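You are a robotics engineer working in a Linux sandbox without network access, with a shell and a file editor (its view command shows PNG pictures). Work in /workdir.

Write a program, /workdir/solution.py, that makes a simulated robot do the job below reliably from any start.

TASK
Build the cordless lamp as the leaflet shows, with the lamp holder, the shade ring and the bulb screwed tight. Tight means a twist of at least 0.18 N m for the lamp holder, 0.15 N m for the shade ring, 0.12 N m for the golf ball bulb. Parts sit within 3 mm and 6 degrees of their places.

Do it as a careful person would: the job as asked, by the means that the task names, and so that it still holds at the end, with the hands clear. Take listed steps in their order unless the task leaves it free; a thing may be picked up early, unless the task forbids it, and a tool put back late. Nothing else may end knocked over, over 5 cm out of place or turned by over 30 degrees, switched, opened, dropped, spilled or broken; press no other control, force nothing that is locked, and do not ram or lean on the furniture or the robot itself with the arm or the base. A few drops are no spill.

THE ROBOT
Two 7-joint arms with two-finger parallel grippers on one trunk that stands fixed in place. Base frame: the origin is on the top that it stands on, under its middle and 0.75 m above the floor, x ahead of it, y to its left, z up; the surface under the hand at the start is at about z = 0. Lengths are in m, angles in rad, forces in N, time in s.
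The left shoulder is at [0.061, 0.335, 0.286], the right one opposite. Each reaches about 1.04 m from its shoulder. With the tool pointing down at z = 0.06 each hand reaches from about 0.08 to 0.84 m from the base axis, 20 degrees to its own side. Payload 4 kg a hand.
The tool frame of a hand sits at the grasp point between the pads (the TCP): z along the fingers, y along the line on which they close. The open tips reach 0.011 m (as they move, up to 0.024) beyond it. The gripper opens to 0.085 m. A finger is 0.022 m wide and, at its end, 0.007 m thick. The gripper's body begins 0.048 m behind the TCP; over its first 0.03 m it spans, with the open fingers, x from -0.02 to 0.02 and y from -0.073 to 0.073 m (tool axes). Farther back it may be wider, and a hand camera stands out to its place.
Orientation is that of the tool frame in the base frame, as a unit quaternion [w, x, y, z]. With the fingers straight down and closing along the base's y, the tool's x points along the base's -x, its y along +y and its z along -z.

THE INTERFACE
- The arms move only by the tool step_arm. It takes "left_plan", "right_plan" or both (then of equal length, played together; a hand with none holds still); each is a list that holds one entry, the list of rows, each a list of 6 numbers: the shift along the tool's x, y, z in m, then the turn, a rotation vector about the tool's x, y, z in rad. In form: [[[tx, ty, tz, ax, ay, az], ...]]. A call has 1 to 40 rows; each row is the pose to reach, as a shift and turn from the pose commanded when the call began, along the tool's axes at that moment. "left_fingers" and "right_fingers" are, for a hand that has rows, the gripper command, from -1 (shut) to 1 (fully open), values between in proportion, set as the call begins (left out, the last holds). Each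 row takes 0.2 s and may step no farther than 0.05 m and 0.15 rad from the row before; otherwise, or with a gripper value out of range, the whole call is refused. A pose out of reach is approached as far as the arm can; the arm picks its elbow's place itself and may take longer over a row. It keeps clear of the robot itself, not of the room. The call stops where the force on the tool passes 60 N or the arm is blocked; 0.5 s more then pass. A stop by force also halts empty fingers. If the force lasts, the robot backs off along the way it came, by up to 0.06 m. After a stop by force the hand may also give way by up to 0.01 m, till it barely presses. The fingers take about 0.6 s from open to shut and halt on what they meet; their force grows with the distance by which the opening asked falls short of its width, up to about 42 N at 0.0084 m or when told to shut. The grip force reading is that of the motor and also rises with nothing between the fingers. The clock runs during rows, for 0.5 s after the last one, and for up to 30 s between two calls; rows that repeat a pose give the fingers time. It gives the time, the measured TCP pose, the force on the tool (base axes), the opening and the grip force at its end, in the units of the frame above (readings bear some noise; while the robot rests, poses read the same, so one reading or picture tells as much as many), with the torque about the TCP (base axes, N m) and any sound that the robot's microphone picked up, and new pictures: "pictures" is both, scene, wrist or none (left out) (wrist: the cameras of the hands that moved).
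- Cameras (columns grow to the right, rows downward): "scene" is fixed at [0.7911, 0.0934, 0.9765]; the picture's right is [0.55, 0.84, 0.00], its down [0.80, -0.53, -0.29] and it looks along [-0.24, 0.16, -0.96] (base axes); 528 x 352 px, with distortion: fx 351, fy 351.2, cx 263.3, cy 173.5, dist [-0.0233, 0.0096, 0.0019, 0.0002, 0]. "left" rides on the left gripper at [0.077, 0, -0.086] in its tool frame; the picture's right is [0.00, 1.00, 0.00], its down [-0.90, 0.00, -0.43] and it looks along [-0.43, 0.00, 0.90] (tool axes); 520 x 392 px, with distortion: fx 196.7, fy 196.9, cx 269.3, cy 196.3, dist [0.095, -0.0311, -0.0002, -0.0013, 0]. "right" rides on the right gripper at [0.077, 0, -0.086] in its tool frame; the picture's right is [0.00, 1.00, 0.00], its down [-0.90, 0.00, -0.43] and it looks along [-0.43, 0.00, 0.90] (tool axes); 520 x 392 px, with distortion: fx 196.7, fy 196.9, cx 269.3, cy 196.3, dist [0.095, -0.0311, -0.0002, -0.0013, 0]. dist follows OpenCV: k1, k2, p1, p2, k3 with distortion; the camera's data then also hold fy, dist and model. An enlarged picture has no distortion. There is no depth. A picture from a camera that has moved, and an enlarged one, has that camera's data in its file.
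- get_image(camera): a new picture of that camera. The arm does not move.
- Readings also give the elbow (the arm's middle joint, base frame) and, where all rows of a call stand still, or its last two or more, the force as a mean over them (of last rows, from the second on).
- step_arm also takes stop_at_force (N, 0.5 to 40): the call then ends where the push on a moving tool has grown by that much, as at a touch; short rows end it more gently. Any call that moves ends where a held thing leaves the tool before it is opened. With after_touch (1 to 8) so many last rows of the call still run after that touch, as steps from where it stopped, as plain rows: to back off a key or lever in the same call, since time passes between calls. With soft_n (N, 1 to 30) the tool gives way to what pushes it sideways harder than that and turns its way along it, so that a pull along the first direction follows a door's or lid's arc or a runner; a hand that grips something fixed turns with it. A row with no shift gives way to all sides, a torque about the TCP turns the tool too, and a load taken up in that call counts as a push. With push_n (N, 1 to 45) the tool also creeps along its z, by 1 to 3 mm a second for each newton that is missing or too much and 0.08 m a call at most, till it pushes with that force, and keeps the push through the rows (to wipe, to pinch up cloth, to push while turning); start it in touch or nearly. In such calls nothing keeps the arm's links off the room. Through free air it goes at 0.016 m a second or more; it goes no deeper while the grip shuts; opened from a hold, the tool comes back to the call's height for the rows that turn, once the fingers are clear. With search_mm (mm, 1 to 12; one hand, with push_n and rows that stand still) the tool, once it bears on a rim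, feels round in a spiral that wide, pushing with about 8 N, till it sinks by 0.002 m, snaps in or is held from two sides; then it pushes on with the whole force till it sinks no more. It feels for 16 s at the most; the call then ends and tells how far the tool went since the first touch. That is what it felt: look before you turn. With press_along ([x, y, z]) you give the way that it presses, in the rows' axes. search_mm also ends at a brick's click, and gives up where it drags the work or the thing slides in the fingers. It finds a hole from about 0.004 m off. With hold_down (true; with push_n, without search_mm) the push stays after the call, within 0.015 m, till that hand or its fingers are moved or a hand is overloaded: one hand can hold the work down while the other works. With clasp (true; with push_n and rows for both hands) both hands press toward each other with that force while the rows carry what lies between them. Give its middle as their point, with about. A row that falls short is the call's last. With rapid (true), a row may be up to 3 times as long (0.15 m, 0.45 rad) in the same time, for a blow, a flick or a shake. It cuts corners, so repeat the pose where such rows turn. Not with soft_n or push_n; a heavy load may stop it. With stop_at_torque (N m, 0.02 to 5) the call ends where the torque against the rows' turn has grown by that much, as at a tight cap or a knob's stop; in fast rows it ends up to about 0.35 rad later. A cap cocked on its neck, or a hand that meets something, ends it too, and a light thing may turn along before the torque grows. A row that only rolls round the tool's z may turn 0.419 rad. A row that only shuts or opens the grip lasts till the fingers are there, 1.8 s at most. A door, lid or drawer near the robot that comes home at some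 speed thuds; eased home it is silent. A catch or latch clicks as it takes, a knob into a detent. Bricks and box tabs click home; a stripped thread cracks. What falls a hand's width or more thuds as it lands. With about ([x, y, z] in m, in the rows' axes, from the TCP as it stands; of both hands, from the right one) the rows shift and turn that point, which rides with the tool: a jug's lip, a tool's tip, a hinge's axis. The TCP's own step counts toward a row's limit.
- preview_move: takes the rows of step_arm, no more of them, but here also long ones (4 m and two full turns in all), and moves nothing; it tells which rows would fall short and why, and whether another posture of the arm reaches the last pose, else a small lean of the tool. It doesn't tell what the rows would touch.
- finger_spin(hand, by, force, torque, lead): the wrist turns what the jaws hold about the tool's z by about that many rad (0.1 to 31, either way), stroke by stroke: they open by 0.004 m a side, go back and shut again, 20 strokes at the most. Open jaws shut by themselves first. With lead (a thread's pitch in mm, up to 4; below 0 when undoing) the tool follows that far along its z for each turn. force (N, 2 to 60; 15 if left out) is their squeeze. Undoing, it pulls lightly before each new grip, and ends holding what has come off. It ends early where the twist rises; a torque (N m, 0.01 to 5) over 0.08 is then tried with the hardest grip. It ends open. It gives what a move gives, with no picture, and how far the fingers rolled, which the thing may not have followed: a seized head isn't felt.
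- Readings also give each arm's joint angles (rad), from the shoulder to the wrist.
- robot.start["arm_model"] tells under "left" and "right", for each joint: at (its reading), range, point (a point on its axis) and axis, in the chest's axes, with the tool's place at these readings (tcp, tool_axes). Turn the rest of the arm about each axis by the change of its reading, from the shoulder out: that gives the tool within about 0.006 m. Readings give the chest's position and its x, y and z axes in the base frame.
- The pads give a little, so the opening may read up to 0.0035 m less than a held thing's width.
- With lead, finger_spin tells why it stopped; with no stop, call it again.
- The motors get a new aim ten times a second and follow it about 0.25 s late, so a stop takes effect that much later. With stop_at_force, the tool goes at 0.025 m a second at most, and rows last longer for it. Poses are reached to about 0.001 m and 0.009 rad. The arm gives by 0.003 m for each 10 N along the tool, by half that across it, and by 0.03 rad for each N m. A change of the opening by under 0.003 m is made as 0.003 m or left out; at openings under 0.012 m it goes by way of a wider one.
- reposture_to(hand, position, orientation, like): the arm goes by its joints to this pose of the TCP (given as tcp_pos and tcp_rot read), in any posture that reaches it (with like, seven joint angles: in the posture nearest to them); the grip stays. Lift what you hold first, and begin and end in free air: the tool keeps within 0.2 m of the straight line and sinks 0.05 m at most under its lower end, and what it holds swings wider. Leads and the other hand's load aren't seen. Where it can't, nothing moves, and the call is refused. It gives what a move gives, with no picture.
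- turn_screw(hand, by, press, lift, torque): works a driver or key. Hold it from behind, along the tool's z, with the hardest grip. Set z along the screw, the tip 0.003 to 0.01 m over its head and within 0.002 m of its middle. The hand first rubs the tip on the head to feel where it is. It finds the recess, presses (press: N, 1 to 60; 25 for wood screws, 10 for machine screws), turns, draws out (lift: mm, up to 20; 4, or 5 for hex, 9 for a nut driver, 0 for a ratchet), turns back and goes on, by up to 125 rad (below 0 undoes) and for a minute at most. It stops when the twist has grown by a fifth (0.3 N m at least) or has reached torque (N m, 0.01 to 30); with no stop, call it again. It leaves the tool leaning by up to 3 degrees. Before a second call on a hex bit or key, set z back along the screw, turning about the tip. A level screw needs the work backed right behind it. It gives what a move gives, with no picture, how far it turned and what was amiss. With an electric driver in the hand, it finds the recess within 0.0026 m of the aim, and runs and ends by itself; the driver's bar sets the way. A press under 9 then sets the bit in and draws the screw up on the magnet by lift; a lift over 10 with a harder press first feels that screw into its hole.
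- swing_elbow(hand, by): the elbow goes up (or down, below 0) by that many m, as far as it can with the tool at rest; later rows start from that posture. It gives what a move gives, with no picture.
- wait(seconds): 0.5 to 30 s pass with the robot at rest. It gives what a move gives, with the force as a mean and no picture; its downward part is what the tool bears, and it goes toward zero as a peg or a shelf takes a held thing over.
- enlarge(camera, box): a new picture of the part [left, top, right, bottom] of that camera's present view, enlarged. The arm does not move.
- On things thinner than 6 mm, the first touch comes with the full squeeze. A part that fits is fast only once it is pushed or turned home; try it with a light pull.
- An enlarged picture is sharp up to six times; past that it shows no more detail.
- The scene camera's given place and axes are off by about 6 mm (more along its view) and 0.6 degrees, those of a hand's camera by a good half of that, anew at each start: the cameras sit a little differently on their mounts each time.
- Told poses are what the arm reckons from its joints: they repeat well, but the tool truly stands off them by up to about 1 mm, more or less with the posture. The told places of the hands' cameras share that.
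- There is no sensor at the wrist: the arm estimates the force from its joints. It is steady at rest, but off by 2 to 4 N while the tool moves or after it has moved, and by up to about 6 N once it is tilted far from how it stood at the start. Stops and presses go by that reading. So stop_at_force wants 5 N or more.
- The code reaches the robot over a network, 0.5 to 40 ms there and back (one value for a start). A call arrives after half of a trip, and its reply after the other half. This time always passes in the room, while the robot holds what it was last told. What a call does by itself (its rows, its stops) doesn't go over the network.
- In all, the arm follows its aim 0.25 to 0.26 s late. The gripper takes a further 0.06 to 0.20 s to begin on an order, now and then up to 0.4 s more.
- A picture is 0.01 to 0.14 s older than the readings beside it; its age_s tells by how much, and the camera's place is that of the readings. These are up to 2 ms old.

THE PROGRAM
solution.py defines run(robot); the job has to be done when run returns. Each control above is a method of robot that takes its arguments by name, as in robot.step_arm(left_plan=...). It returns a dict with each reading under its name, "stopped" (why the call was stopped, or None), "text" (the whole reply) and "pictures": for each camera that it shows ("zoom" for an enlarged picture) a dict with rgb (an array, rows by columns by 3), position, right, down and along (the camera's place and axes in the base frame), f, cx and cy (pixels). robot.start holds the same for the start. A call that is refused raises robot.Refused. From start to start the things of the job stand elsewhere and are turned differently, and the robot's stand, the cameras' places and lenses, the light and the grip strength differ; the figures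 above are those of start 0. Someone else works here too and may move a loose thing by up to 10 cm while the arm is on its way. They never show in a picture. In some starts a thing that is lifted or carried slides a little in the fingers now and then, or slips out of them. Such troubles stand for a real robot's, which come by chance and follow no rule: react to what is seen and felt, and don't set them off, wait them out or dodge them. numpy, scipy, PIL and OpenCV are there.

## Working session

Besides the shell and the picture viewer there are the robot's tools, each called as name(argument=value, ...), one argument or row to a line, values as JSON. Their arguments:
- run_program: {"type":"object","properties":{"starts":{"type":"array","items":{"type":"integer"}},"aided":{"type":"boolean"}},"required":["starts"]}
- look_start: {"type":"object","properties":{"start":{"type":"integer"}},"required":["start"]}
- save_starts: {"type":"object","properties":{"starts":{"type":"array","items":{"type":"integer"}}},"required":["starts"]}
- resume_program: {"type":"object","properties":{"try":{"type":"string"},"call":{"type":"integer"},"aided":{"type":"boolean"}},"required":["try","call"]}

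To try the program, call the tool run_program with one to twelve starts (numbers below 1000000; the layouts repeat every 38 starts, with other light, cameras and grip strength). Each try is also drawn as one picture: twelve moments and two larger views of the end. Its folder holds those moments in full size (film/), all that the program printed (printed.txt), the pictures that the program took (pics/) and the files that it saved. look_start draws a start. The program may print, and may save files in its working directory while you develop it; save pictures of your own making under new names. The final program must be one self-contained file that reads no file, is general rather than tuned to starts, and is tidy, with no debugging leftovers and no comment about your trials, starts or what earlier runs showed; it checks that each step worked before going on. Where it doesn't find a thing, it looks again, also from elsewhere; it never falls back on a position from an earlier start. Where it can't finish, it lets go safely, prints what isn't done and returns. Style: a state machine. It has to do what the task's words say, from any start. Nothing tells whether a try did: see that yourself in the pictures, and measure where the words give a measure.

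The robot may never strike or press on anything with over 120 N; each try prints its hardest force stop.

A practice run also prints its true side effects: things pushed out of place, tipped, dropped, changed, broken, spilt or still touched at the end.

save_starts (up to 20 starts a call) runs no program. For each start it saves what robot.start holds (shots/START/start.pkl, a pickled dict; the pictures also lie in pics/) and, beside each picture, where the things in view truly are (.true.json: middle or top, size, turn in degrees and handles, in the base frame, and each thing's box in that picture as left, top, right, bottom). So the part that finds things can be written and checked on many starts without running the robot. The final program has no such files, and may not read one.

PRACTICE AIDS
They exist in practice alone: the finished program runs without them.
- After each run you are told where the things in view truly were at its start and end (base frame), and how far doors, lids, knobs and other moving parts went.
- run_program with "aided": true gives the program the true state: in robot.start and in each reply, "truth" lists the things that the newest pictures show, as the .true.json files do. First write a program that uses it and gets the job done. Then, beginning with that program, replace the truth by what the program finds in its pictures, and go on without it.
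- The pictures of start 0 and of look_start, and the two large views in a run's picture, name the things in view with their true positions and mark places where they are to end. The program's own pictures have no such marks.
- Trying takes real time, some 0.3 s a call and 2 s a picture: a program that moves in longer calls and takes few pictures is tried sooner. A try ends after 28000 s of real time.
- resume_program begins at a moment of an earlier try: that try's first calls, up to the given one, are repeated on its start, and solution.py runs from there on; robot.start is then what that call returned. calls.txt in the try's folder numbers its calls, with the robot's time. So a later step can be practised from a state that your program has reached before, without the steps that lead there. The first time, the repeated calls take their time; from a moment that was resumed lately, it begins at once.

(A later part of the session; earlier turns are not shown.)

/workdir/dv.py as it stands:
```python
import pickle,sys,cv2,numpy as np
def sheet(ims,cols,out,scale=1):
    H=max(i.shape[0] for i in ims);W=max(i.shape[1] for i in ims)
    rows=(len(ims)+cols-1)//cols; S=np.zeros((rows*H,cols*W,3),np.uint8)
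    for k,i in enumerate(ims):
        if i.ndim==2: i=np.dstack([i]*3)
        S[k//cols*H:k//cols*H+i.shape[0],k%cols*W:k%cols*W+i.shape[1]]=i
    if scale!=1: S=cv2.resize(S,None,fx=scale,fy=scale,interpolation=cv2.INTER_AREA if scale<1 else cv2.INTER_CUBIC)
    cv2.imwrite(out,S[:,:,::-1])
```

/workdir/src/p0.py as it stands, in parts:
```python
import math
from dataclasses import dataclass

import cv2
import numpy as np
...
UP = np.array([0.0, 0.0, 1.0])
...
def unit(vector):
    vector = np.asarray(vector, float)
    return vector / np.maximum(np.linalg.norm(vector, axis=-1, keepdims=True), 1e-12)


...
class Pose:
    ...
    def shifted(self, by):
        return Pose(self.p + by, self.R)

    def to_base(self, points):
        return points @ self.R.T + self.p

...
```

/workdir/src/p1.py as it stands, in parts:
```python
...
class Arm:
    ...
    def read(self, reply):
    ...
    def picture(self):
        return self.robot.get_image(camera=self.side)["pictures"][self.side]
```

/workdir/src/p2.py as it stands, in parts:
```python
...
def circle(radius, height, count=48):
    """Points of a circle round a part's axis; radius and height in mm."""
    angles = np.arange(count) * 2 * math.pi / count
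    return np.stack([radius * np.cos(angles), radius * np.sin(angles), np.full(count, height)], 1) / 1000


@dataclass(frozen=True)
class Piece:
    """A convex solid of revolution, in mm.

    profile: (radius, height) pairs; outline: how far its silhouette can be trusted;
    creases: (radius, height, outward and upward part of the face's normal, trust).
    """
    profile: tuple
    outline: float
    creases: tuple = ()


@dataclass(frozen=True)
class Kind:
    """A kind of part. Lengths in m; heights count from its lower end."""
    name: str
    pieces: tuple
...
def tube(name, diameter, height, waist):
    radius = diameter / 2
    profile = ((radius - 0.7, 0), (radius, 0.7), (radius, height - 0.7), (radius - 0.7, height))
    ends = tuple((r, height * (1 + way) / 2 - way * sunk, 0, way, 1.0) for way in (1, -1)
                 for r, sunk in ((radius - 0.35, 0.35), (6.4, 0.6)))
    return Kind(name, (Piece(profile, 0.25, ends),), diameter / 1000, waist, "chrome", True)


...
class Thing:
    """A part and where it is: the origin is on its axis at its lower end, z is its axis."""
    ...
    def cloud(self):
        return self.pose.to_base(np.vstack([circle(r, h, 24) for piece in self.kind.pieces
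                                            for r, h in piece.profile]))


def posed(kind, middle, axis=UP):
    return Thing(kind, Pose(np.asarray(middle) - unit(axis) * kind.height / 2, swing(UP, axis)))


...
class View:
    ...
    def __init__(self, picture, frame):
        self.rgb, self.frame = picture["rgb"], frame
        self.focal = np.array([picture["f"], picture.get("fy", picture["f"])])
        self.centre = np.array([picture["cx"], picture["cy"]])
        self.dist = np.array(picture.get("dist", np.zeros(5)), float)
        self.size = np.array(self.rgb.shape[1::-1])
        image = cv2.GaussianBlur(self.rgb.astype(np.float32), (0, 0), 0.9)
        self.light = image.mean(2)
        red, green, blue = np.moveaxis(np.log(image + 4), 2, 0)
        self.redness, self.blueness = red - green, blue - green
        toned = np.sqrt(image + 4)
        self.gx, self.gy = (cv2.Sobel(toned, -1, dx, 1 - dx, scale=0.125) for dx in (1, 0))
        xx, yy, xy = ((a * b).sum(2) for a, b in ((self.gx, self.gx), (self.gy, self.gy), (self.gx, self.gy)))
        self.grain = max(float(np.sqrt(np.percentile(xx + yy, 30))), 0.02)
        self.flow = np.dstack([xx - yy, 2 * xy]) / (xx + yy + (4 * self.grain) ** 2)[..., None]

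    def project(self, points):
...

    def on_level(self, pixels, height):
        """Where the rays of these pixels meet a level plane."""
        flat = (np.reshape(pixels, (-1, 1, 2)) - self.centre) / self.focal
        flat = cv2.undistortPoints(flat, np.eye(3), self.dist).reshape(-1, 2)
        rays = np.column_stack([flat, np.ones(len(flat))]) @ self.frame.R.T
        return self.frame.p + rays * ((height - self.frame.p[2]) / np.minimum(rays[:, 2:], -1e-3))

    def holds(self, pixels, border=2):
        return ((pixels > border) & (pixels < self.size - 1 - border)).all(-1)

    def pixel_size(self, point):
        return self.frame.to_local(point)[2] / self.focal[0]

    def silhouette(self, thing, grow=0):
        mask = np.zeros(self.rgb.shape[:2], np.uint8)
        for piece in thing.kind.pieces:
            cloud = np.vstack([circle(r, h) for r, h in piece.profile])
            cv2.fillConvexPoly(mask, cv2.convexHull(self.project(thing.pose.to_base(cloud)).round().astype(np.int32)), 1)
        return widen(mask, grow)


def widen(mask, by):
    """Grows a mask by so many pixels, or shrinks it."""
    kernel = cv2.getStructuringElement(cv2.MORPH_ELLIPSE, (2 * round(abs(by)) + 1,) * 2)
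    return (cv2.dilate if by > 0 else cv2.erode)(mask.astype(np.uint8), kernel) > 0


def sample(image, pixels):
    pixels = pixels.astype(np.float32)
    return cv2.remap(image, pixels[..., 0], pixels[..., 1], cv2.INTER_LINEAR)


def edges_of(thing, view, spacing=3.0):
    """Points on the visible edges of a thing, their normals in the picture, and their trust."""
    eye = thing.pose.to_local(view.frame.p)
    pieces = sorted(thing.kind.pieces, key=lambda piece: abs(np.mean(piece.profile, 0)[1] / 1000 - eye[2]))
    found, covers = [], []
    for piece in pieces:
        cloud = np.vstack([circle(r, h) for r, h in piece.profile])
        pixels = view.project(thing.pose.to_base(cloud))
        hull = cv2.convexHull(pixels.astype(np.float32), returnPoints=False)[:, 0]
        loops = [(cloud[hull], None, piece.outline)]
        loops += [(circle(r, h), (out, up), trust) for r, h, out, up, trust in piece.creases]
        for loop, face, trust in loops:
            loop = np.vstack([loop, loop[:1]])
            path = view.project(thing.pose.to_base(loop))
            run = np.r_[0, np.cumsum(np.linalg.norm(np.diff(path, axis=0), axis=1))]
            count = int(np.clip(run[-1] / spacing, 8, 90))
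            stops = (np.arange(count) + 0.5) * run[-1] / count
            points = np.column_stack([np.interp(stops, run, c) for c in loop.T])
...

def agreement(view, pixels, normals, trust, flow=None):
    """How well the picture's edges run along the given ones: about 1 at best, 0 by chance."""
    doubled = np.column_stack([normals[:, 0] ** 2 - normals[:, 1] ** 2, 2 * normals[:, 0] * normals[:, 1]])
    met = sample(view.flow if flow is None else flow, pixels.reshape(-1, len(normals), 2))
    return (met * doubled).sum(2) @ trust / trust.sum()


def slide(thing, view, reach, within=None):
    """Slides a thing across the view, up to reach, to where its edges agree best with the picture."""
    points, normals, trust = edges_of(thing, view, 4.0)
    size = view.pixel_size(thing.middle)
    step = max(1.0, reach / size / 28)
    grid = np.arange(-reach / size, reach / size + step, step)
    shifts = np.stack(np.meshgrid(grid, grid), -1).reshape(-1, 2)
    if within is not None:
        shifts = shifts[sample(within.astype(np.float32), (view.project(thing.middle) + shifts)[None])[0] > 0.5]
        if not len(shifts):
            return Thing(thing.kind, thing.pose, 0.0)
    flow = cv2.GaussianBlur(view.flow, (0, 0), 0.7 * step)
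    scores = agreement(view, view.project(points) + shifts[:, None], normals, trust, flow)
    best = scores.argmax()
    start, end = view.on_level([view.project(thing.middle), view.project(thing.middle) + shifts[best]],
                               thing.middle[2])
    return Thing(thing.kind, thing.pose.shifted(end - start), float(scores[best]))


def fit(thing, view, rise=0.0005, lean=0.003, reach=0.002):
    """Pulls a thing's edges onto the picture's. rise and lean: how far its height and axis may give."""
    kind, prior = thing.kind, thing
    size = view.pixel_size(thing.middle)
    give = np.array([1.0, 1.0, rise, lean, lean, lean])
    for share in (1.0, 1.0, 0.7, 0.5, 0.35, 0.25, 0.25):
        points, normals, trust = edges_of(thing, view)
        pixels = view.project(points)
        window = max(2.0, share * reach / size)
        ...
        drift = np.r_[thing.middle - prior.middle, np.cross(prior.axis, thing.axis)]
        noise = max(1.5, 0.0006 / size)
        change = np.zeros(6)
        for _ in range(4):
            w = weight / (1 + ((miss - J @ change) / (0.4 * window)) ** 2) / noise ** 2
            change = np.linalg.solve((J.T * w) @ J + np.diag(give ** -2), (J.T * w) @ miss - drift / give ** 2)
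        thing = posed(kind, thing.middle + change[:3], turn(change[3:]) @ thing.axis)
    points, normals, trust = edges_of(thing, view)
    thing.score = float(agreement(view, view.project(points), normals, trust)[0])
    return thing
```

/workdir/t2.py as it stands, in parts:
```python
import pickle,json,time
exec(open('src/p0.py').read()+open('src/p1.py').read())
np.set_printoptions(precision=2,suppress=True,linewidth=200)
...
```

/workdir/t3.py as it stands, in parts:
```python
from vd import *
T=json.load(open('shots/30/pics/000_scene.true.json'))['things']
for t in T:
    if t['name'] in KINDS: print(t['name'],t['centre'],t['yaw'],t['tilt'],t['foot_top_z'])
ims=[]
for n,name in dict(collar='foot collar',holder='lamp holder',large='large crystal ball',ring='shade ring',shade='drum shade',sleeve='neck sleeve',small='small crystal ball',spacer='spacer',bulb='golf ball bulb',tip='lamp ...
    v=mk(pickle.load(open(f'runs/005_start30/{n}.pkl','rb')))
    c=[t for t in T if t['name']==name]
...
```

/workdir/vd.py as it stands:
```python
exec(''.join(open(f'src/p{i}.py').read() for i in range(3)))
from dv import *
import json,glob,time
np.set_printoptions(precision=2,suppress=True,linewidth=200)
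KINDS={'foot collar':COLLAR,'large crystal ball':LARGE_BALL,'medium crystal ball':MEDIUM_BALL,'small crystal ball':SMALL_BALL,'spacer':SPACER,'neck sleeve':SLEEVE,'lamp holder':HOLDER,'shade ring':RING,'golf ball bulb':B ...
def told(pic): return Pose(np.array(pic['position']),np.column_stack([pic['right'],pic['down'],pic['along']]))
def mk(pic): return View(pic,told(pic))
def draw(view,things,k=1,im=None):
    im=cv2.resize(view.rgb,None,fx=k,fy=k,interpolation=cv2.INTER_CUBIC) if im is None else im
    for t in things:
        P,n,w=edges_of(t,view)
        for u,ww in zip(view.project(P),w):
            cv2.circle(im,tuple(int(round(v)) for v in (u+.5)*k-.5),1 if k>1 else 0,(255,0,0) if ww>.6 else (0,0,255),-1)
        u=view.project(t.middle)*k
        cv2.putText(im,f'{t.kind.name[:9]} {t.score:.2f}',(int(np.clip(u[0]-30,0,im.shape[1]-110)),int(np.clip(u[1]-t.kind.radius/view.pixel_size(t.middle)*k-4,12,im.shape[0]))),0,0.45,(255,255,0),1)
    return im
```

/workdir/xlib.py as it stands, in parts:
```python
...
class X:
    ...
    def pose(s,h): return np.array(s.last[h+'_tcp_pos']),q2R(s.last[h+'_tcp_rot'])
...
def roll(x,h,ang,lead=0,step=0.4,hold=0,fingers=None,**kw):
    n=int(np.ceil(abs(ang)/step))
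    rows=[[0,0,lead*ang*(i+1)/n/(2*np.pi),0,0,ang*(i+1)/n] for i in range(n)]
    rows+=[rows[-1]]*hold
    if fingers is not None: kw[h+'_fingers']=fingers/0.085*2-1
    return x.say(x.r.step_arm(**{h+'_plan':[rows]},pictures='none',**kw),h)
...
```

View /workdir/v/a.png

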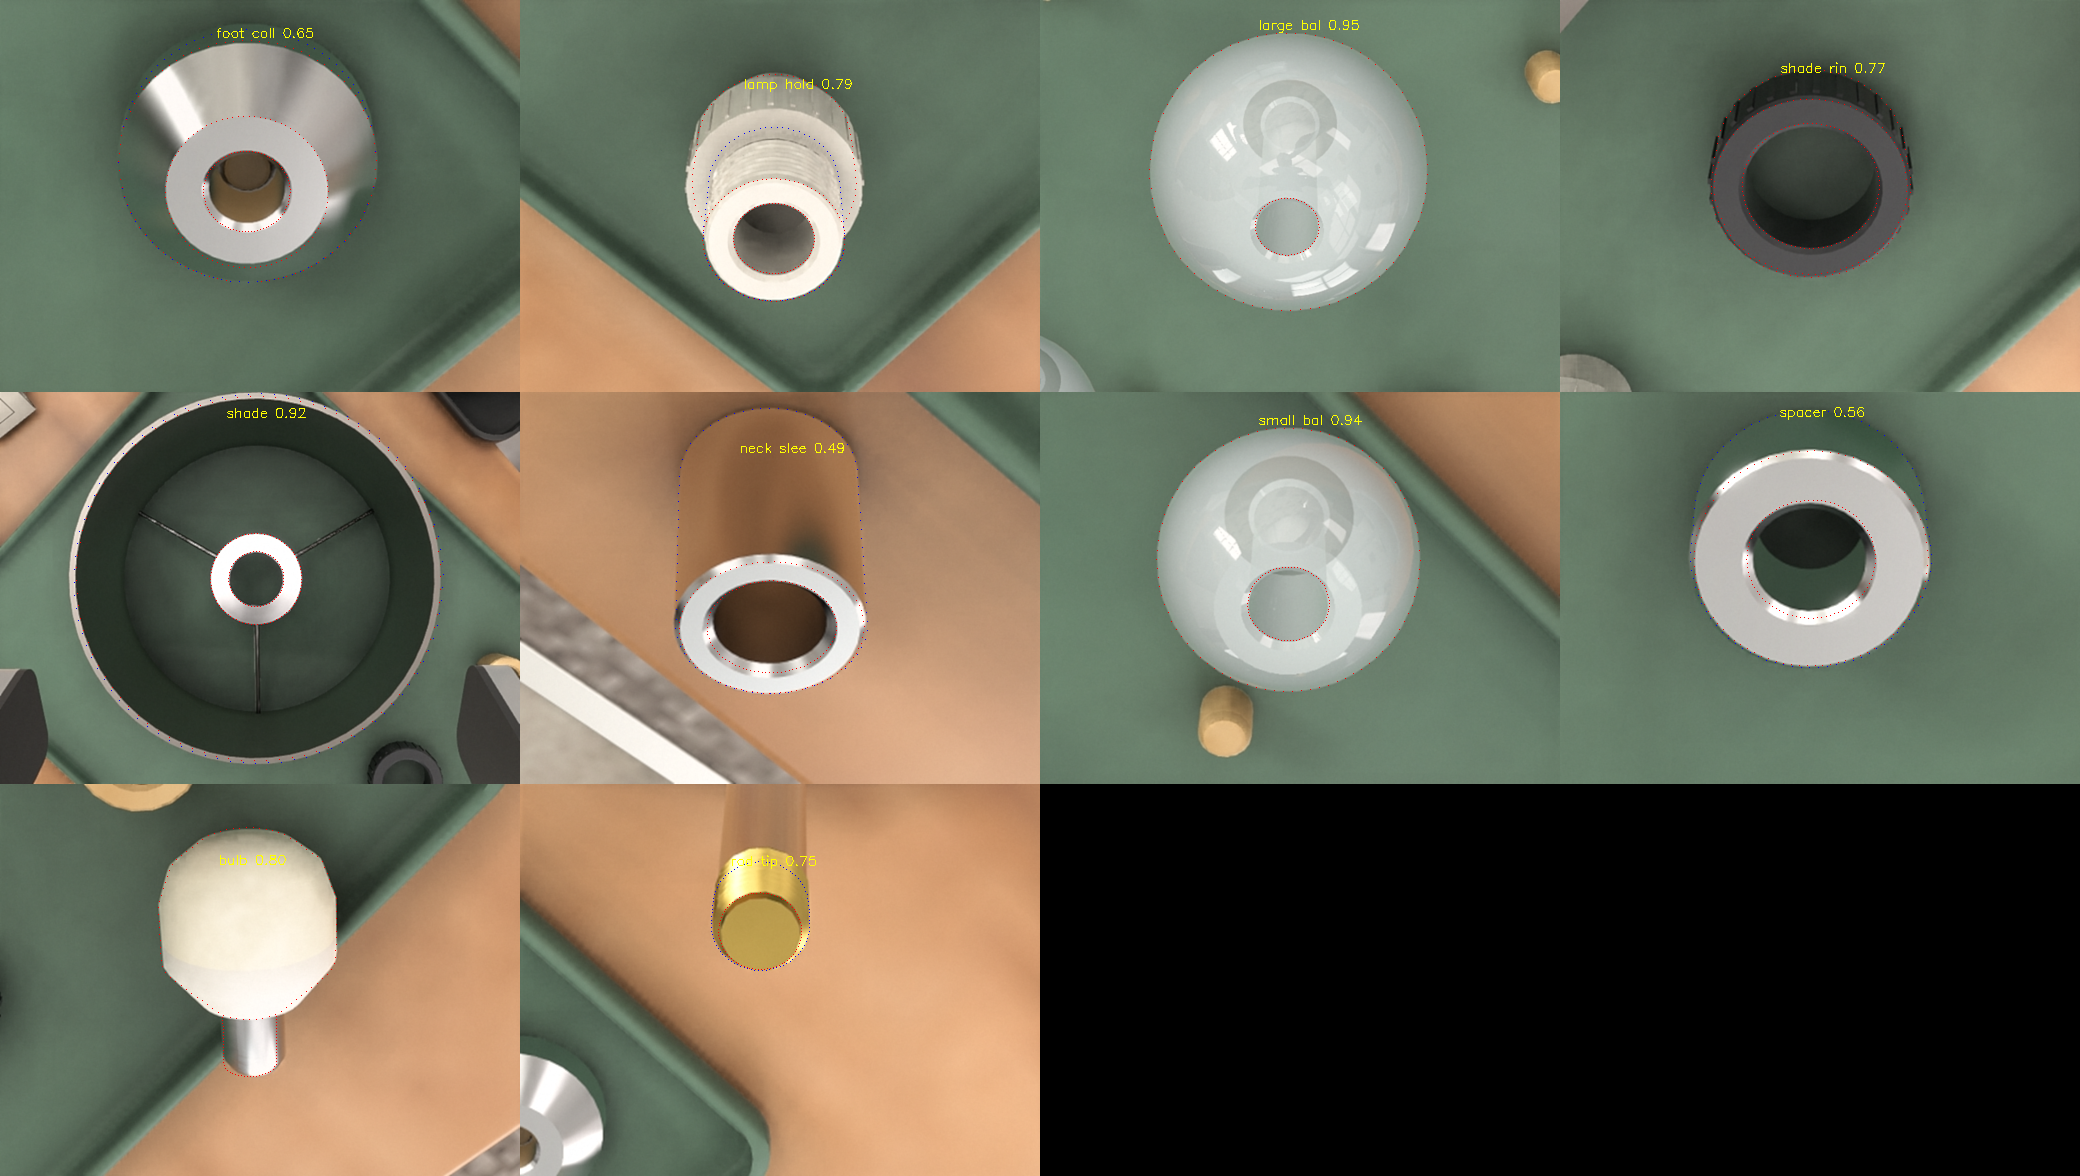

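```bash
cd /workdir && cat > t4.py <<'E'
from vd import *
from scipy.optimize import minimize
T=json.load(open('shots/30/pics/000_scene.true.json'))['things']
def cs(v,c,r,h,arc=None):
    P=circle(r,h,96)+c; u=v.project(P); t=np.roll(u,-1,0)-np.roll(u,1,0); n=unit(t[:,::-1]*[1,-1])
    s=np.linalg.norm(sample(v.gx,u[None])[0]*n[:,:1]+sample(v.gy,u[None])[0]*n[:,1:],axis=1)
    return np.sqrt(s)
ims=[]
for n,name,r0 in [('collar','foot collar',12),('holder','lamp holder',14),('ring','shade ring',19),('sleeve','neck sleeve',9.5),('spacer','spacer',12),('tip','lamp base',4),('small','small crystal ball',5.8),('shade','drum shade',80)]:
    v=mk(pickle.load(open(f'runs/005_start30/{n}.pkl','rb')))
    t=min([t for t in T if t['name']==name],key=lambda t:np.linalg.norm(v.project(np.array(t['centre']))-v.size/2))
    z0,z1=t['foot_top_z']; H=(z1-z0)*1000
    c0=np.array([t['centre'][0]-0.004,t['centre'][1]-0.0012,z0])
    best=max(((cs(v,c0+[dx,dy,0],r,H).mean(),dx,dy,r) for dx in np.arange(-.002,.0021,.0004) for dy in np.arange(-.0012,.0013,.0004) for r in np.arange(r0-2,r0+1.3,.4)))
    o=minimize(lambda x:-cs(v,c0+[x[0]/1000,x[1]/1000,0],x[2],H).mean(),[best[1]*1000,best[2]*1000,best[3]],method='Nelder-Mead',options=dict(initial_simplex=np.array([best[1]*1000,best[2]*1000,best[3]])+np.vstack([np.zeros(3),np.eye(3)*.15])))
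    c=c0+[o.x[0]/1000,o.x[1]/1000,0]
    R=KINDS[name].radius*1000+2 if n!='tip' else 7
    rs=np.arange(3,R,0.1 if R<30 else .25); hs=np.arange(H+1,max(-2,H-95 if n!='tip' else H-14),-0.2)
    M=np.array([[cs(v,c,r,h).mean() for r in rs] for h in hs],np.float32)
    pk=(M==cv2.dilate(M,np.ones((9,7))))
    L=sorted([(M[i,j],rs[j],H-hs[i]) for i,j in zip(*np.nonzero(pk))],reverse=True)[:9]
    print(n,H,o.x,[(round(float(a),2),round(float(r),1),round(float(H-d),1)) for a,r,d in L])
v=mk(pickle.load(open('runs/005_start30/bulb.pkl','rb')))
th=fit(max((slide(posed(BULB,[.364,.586,.023],[math.cos(a),math.sin(a),0]),v,0.012) for a in np.arange(24)*math.pi/12),key=lambda t:t.score),v,0.0003,0.3,0.003)
# side view rectification
a=unit(th.axis*[1,1,0]); b=np.cross(UP,a); g=np.stack(np.meshgrid(np.arange(-25,25,.1),np.arange(55,-5,-.1)),-1)/1000
im=sample(v.rgb,v.project(th.pose.p+g[...,:1]*b+g[...,1:]*a))
for h in range(0,55,5): cv2.line(im,(0,(55-h)*10),(500,(55-h)*10),(255,0,0),1); cv2.putText(im,str(h),(0,(55-h)*10-2),0,.4,(255,255,0))
for r in range(-20,25,5): cv2.line(im,(250+r*10,0),(250+r*10,600),(0,0,255),1)
ims=[im]+[cv2.resize(pickle.load(open(f,'rb'))['rgb'],None,fx=1,fy=1) for f in ['runs/013_start20/bulb_loose.pkl', 'runs/013_start20/bulb_hand.pkl', 'runs/013_start20/bulb_in.pkl', 'runs/012_start20/shade_on.pkl', 'runs/012_start20/hand_ring.pkl', 'runs/012_start20/shade_above.pkl', 'runs/012_start20/ring_above.pkl']]
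sheet(ims,4,'v/a.png',.85)
E
python3 t4.py
```

```text
collar 18.0 [ 0.22 -0.12 12.04] [(1.4, 5.9, 16.0), (1.2, 6.7, 18.0), (1.15, 12.0, 18.0), (1.03, 3.5, 10.2), (0.84, 20.1, 8.8), (0.67, 18.9, 4.8), (0.46, 16.5, -1.8), (0.45, 8.9, 9.8), (0.44, 20.1, 0.2)]
holder 58.0 [-0.23  0.44 12.52] [(1.6, 7.4, 57.4), (1.24, 12.5, 58.0), (0.96, 17.5, 36.6), (0.75, 17.9, 19.8), (0.7, 3.5, 49.0), (0.68, 15.5, 11.2), (0.66, 16.5, 14.4), (0.64, 3.0, 36.8), (0.61, 10.1, 52.2)]
ring 15.0 [ 0.37 -0.53 19.52] [(0.83, 13.3, 13.8), (0.8, 19.5, 15.0), (0.77, 20.0, 14.0), (0.71, 14.4, 14.8), (0.69, 20.2, 0.4), (0.68, 20.6, 12.4), (0.62, 20.7, 2.4), (0.58, 17.2, 6.0), (0.56, 14.3, -1.6)]
sleeve 24.0 [-1.09  0.42  9.39] [(1.62, 5.6, 23.6), (1.34, 6.6, 24.8), (1.19, 9.4, 24.0), (1.07, 8.8, 24.6), (0.88, 7.4, 21.6), (0.69, 8.4, 22.8), (0.54, 9.4, 1.6), (0.54, 3.0, 16.6), (0.54, 8.6, 20.4)]
spacer 12.0 [-0.58  0.55 11.83] [(1.36, 5.9, 11.2), (1.25, 11.8, 12.0), (1.19, 6.6, 13.0), (1.09, 11.4, 13.0), (0.74, 3.8, 6.2), (0.66, 6.8, -0.8), (0.64, 9.0, 4.8), (0.58, 5.4, 2.6), (0.55, 3.0, 4.4)]
tip 228.0 [-0.94 -0.2   4.19] [(1.04, 4.2, 228.0), (0.72, 5.0, 217.8), (0.72, 5.0, 226.6), (0.61, 3.7, 214.2), (0.51, 5.0, 224.0), (0.51, 5.1, 221.2), (0.5, 5.1, 222.6), (0.42, 6.4, 221.8), (0.37, 4.9, 214.4)]
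small 34.0 [-0.14  0.26  5.81] [(0.81, 5.6, 34.6), (0.66, 19.4, 14.4), (0.65, 19.8, 16.2), (0.63, 18.9, 25.2), (0.61, 10.4, 1.8), (0.6, 20.0, 18.0), (0.55, 18.2, 10.4), (0.54, 19.7, 22.0), (0.54, 17.0, 29.0)]
shade 90.0 [ 0.43 -0.47 77.74] [(1.99, 14.2, 31.0), (1.99, 14.0, 36.4), (1.99, 14.5, 25.6), (1.99, 13.8, 41.8), (1.98, 13.5, 47.4), (1.98, 14.8, 19.6), (1.97, 13.2, 53.0), (1.97, 15.0, 14.6), (1.96, 15.2, 8.8)]
```

View /workdir/v/a.png

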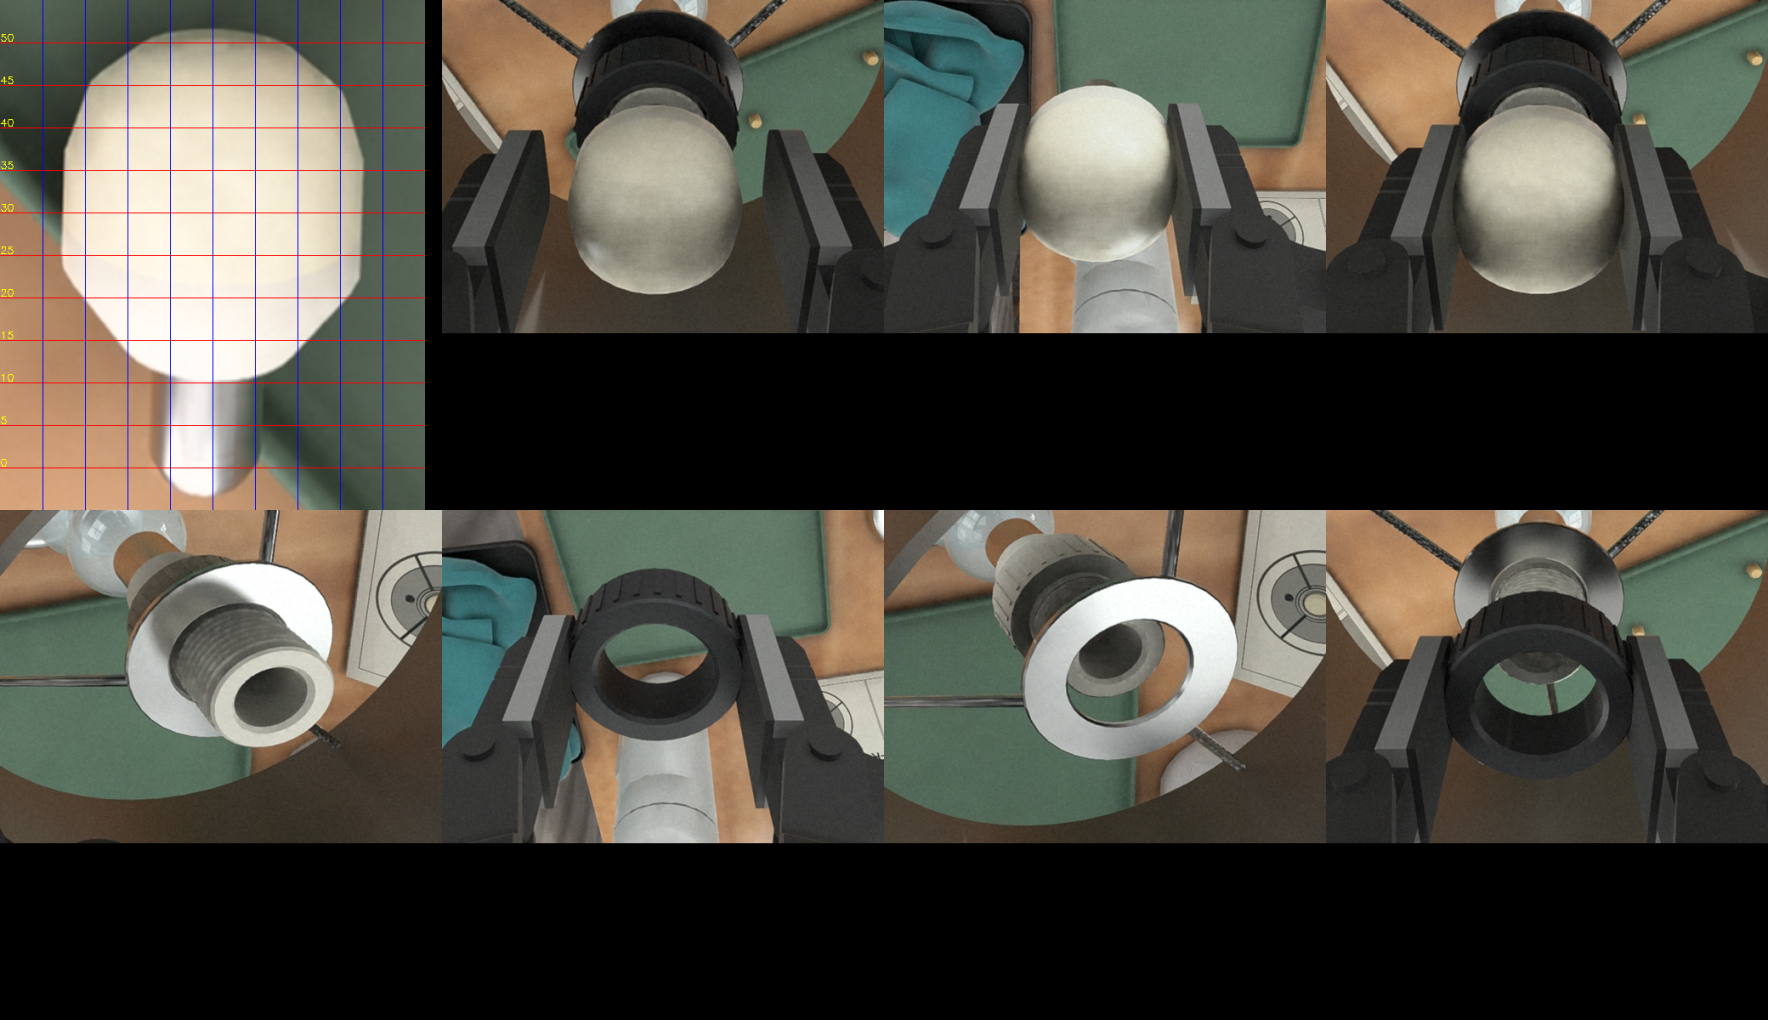

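```bash
cd /workdir && df -h . | tail -1; du -sh runs; ls runs/017_start0 runs/017_start0/pics | head -40 | tr '\n' ' '; cat runs/017_start0/pics/*zoom*.json | head -c 700; python3 - <<'E'
s=open('src/p2.py').read()
a=s.index('@dataclass(frozen=True)\nclass Kind:'); b=s.index('@dataclass\nclass Thing:')
s=s[:a]+'''@dataclass(frozen=True, eq=False)
class Kind:
    """A kind of part. Lengths in m; heights count from its lower end."""
    name: str
    pieces: tuple
    width: float = 0.0         # across the band that the pads take
    band: tuple = (0.0, 0.0)   # lower and upper end of that band
    two_way: bool = False      # fits either way up
    dark: bool = False

    @cached_property
    def height(self):
        return max(h for piece in self.pieces for _, h in piece.profile) / 1000

    @cached_property
    def radius(self):
        return max(r for piece in self.pieces for r, _ in piece.profile) / 1000

    @cached_property
    def cloud(self):
        return np.vstack([piece.cloud[::3] for piece in self.pieces])


def both_ends(height, *creases):
    """Creases (radius, depth under the end face, trust) at the upper and the lower end."""
    return tuple((r, height * (1 + way) / 2 - way * depth, 0, way, trust)
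                 for way in (1, -1) for r, depth, trust in creases)


def ball(name, diameter, height):
    radius, half = diameter / 2, height / 2
    steps = np.linspace(-1, 1, 21) * math.asin(half / radius)
    profile = tuple((radius * math.cos(a), half + radius * math.sin(a)) for a in steps)
    return Kind(name, (Piece(profile, 1.0, both_ends(height, (5.75, 0.5, 1.0))),),
                diameter / 1000, (half / 1000 - 0.003, half / 1000 + 0.003), True)


def tube(name, diameter, height):
    radius = diameter / 2
    profile = ((radius - 0.7, 0), (radius, 0.7), (radius, height - 0.7), (radius - 0.7, height))
    ends = both_ends(height, (radius - 0.7, 0, 0.5), (radius, 0.7, 0.7), (6.7, 0, 0.7), (5.75, 1, 1.0))
    return Kind(name, (Piece(profile, 0.25, ends),), diameter / 1000, (0.001, height / 1000 - 0.001), True)


COLLAR = Kind("foot collar", (Piece(((20, 0), (20, 9), (12, 18)), 0.25, (
    (20, 9, 0.75, 0.66, 0.7), (12, 18, 0, 1, 1.0), (20, 0, 0, -1, 1.0),
    *both_ends(18, (6.7, 0, 0.7), (5.75, 1, 1.0)))),), 0.040, (0.0, 0.009))
LARGE_BALL = ball("large ball", 56, 52)
MEDIUM_BALL = ball("medium ball", 48, 43)
SMALL_BALL = ball("small ball", 40, 34)
SPACER = tube("spacer", 24, 12)
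SLEEVE = tube("neck sleeve", 19, 24)
HOLDER = Kind("lamp holder", (
    Piece(((11, 0), (11, 14)), 0.7, ((11, 0, 0, -1, 0.5), (5.4, 0, 0, -1, 1.0))),
    Piece(((15.5, 14), (17.7, 19), (17.7, 36)), 1.0),
    Piece(((13.2, 36), (13.2, 56), (12.5, 58)), 0.3, ((12.5, 58, 0, 1, 1.0), (7.4, 57.4, 0, 1, 1.0)))),
    0.035, (0.021, 0.035))
RING = Kind("shade ring", (Piece(((19.5, 0), (20.2, 1), (20.2, 14), (19.5, 15)), 1.0, both_ends(
    15, (19.5, 0, 0.7), (14.4, 0, 0.5), (13.3, 1.2, 1.0))),), 0.040, (0.001, 0.014), True, True)
BULB = Kind("bulb", (
    Piece(((5.5, 0), (6.6, 1.5), (6.6, 14)), 0.7),
    Piece(((10.5, 14), (17.5, 25), (17.5, 36), (14.7, 44), (8, 49), (2, 50)), 1.0)), 0.035, (0.025, 0.036))
SHADE = Kind("shade", (Piece(((80, 0), (80, 90)), 0.1, (
    (80, 90, 0, 1, 0.5), (77.7, 90, 0, 1, 0.5), (23.5, 35, 0, 1, 1.0), (14.1, 35, 0, 1, 1.0))),),
    0.002, (0.060, 0.082), dark=True)
BASE = Kind("lamp base", (Piece(((60, 0), (60, 17), (57, 20)), 1.0),))
ROD_TIP = Kind("rod tip", (Piece(((5, 0), (5, 8.6), (4.2, 10)), 0.5, ((4.2, 10, 0, 1, 1.0),)),))


'''+s[b:]
s=s.replace('''    creases: tuple = ()

''','''    creases: tuple = ()

    @cached_property
    def cloud(self):
        return np.vstack([circle(r, h) for r, h in self.profile])

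''',1)
s=s.replace('''        return self.pose.to_base(np.vstack([circle(r, h, 24) for piece in self.kind.pieces
                                            for r, h in piece.profile]))
''','''        return self.pose.to_base(self.kind.cloud)
''')
s=s.replace('''            cloud = np.vstack([circle(r, h) for r, h in piece.profile])
            cv2.fillConvexPoly(mask, cv2.convexHull(self.project(thing.pose.to_base(cloud)).round().astype(np.int32)), 1)
''','''            pixels = self.project(thing.pose.to_base(piece.cloud))
            cv2.fillConvexPoly(mask, cv2.convexHull(pixels.round().astype(np.int32)), 1)
''')
s=s.replace('''        cloud = np.vstack([circle(r, h) for r, h in piece.profile])
        pixels = view.project(thing.pose.to_base(cloud))
''','''        pixels = view.project(thing.pose.to_base(piece.cloud))
''').replace('[(cloud[hull], None','[(piece.cloud[hull], None')
s=s.replace('''        red, green, blue = np.moveaxis(np.log(image + 4), 2, 0)
        self.redness, self.blueness = red - green, blue - green
''','''        red, green, blue = np.moveaxis(np.log(image + 4), 2, 0)
        red, blue = red - green, blue - green
        self.wood = (red > 0.13) & (red - blue > 0.31) & (self.light > 45)
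        self.green = (red < -0.11) & (red > -0.42) & (blue < -0.045) & (self.light > 25)
        self.blurred = {}
''')
s=s.replace('''    def holds(self''','''    def soft_flow(self, blur):
        """Edge directions, blurred by about so many pixels."""
        blur = round(blur * 2) / 2
        if blur not in self.blurred:
            self.blurred[blur] = cv2.GaussianBlur(self.flow, (0, 0), blur)
        return self.blurred[blur]

    def holds(self''')
s=s.replace('''    kernel = cv2.getStructuringElement(cv2.MORPH_ELLIPSE, (2 * round(abs(by)) + 1,) * 2)
    return (cv2.dilate if by > 0 else cv2.erode)(mask.astype(np.uint8), kernel) > 0
''','''    return depth(mask == 0) <= by if by >= 0 else depth(mask) > -by
''').replace('''def widen(mask''','''def depth(mask):
    """Distance of each pixel from the outside of a mask."""
    return cv2.distanceTransform(mask.astype(np.uint8), cv2.DIST_L2, cv2.DIST_MASK_PRECISE)


def widen(mask''')
s=s.replace('depth, trust in creases','sunk, trust in creases').replace('way * depth, 0','way * sunk, 0')
a=s.index('def slide('); b=s.index('def fit(')
s=s[:a]+'''def slide(thing, view, reach):
    """Slides a thing across the view, up to reach, to where its edges agree best with the picture."""
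    points, normals, trust = edges_of(thing, view, 4.0)
    span = reach / view.pixel_size(thing.middle)
    step = max(1.0, span / 20)
    grid = np.arange(-span, span + step, step)
    shifts = np.stack(np.meshgrid(grid, grid), -1).reshape(-1, 2)
    scores = agreement(view.soft_flow(0.7 * step), view.project(points) + shifts[:, None], normals, trust)
    middle = view.project(thing.middle)
    start, end = view.rays([middle, middle + shifts[scores.argmax()]])
    if start[2] < -0.6:
        start, end = start / -start[2], end / -end[2]
    distance = np.linalg.norm(thing.middle - view.frame.p) / np.linalg.norm(start)
    return Thing(thing.kind, thing.pose.shifted((end - start) * distance), float(scores.max()))


'''+s[b:]
s=s.replace('def agreement(view, pixels, normals, trust, flow=None):','def agreement(flow, pixels, normals, trust):').replace('view.flow if flow is None else flow,','flow,').replace('agreement(view, view.project(points), normals','agreement(view.flow, view.project(points), normals')
a=s.index('    def on_level('); b=s.index('    def soft_flow(')
s=s[:a]+'''    def rays(self, pixels):
        flat = (np.reshape(pixels, (-1, 1, 2)) - self.centre) / self.focal
        flat = cv2.undistortPoints(flat, np.eye(3), self.dist).reshape(-1, 2)
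        return unit(np.column_stack([flat, np.ones(len(flat))])) @ self.frame.R.T

    def on_level(self, pixels, height):
        """Where the rays of these pixels meet a level plane."""
        rays = self.rays(pixels)
        return self.frame.p + rays * ((height - self.frame.p[2]) / np.minimum(rays[:, 2:], -1e-3))

'''+s[b:]
open('src/p2.py','w').write(s)
s=open('src/p0.py').read().replace('from dataclasses import dataclass\n','from dataclasses import dataclass\nfrom functools import cached_property, lru_cache\n'); open('src/p0.py','w').write(s)
E
cat > t5.py <<'E'
from vd import *
ims=[]
for s in (0,12,21,19):
    D=pickle.load(open(f'runs/017_start{s}/data.pkl','rb'))
    for k in ('wide_lamp base','tile_lamp shade tray','tile_lamp stem tray'):
        v=mk(D[k]['pic']); im=v.rgb.copy(); im[v.wood]=(255,160,0); im[v.green]=(0,120,0); ims.append(im)
    v=mk(pickle.load(open(f'shots/{s}/start.pkl','rb'))['pictures']['scene']); im=v.rgb.copy(); im[v.wood]=(255,160,0); im[v.green]=(0,120,0); ims.append(im)
sheet(ims,4,'v/a.png',.8)
E
python3 t5.py
```

```text
/dev/vda        252G  1.8G   80G   3% /
247M	runs
runs/017_start0: calls.txt data.pkl film film.png pics printed.txt solution.py  runs/017_start0/pics: 000_left.json 000_left.png 000_right.json 000_right.png 000_scene.json 000_scene.png 009_left.json 009_left.png 010_right.json 010_right.png 014_left.json 014_left.png 015_zoom.json 015_zoom.png 017_left.json 017_left.png 018_zoom.json 018_zoom.png 021_left.json 021_left.png 022_zoom.json 022_zoom.png 024_left.json 024_left.png 025_zoom.json 025_zoom.png 028_left.json 028_left.png 029_zoom.json 029_zoom.png {"position": [0.3792, 0.4195, 0.502], "right": [0.2572, -0.9663, 0.0029], "down": [-0.9406, -0.2496, 0.23], "along": [-0.2215, -0.0619, -0.9732], "f": 522.7,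 "cx": 261.4, "cy": 265.5, "age_s": 0.04}{"position": [0.3785, 0.1604, 0.5012], "right": [-0.4823, -0.876, -0.0007], "down": [-0.8514, 0.4686, 0.2355], "along": [-0.206, 0.1142, -0.9718], "f": 513.4, "cx": 260.1, "cy": 315.4, "age_s": 0.031}{"position": [0.561, 0.0011, 0.5021], "right": [-0.5562, -0.8311, 0.0029], "down": [-0.8073, 0.5411, 0.2357], "along": [-0.1975, 0.1287, -0.9718], "f": 515.9, "cx": 261.4, "cy": 316.2, "age_s": 0.042}{"position": [0.3216, 0.1111, 0.3894], "right": [-0.6738, 0.7389, 0.0016], "down": [0.6666, 0.6069, 0.
```

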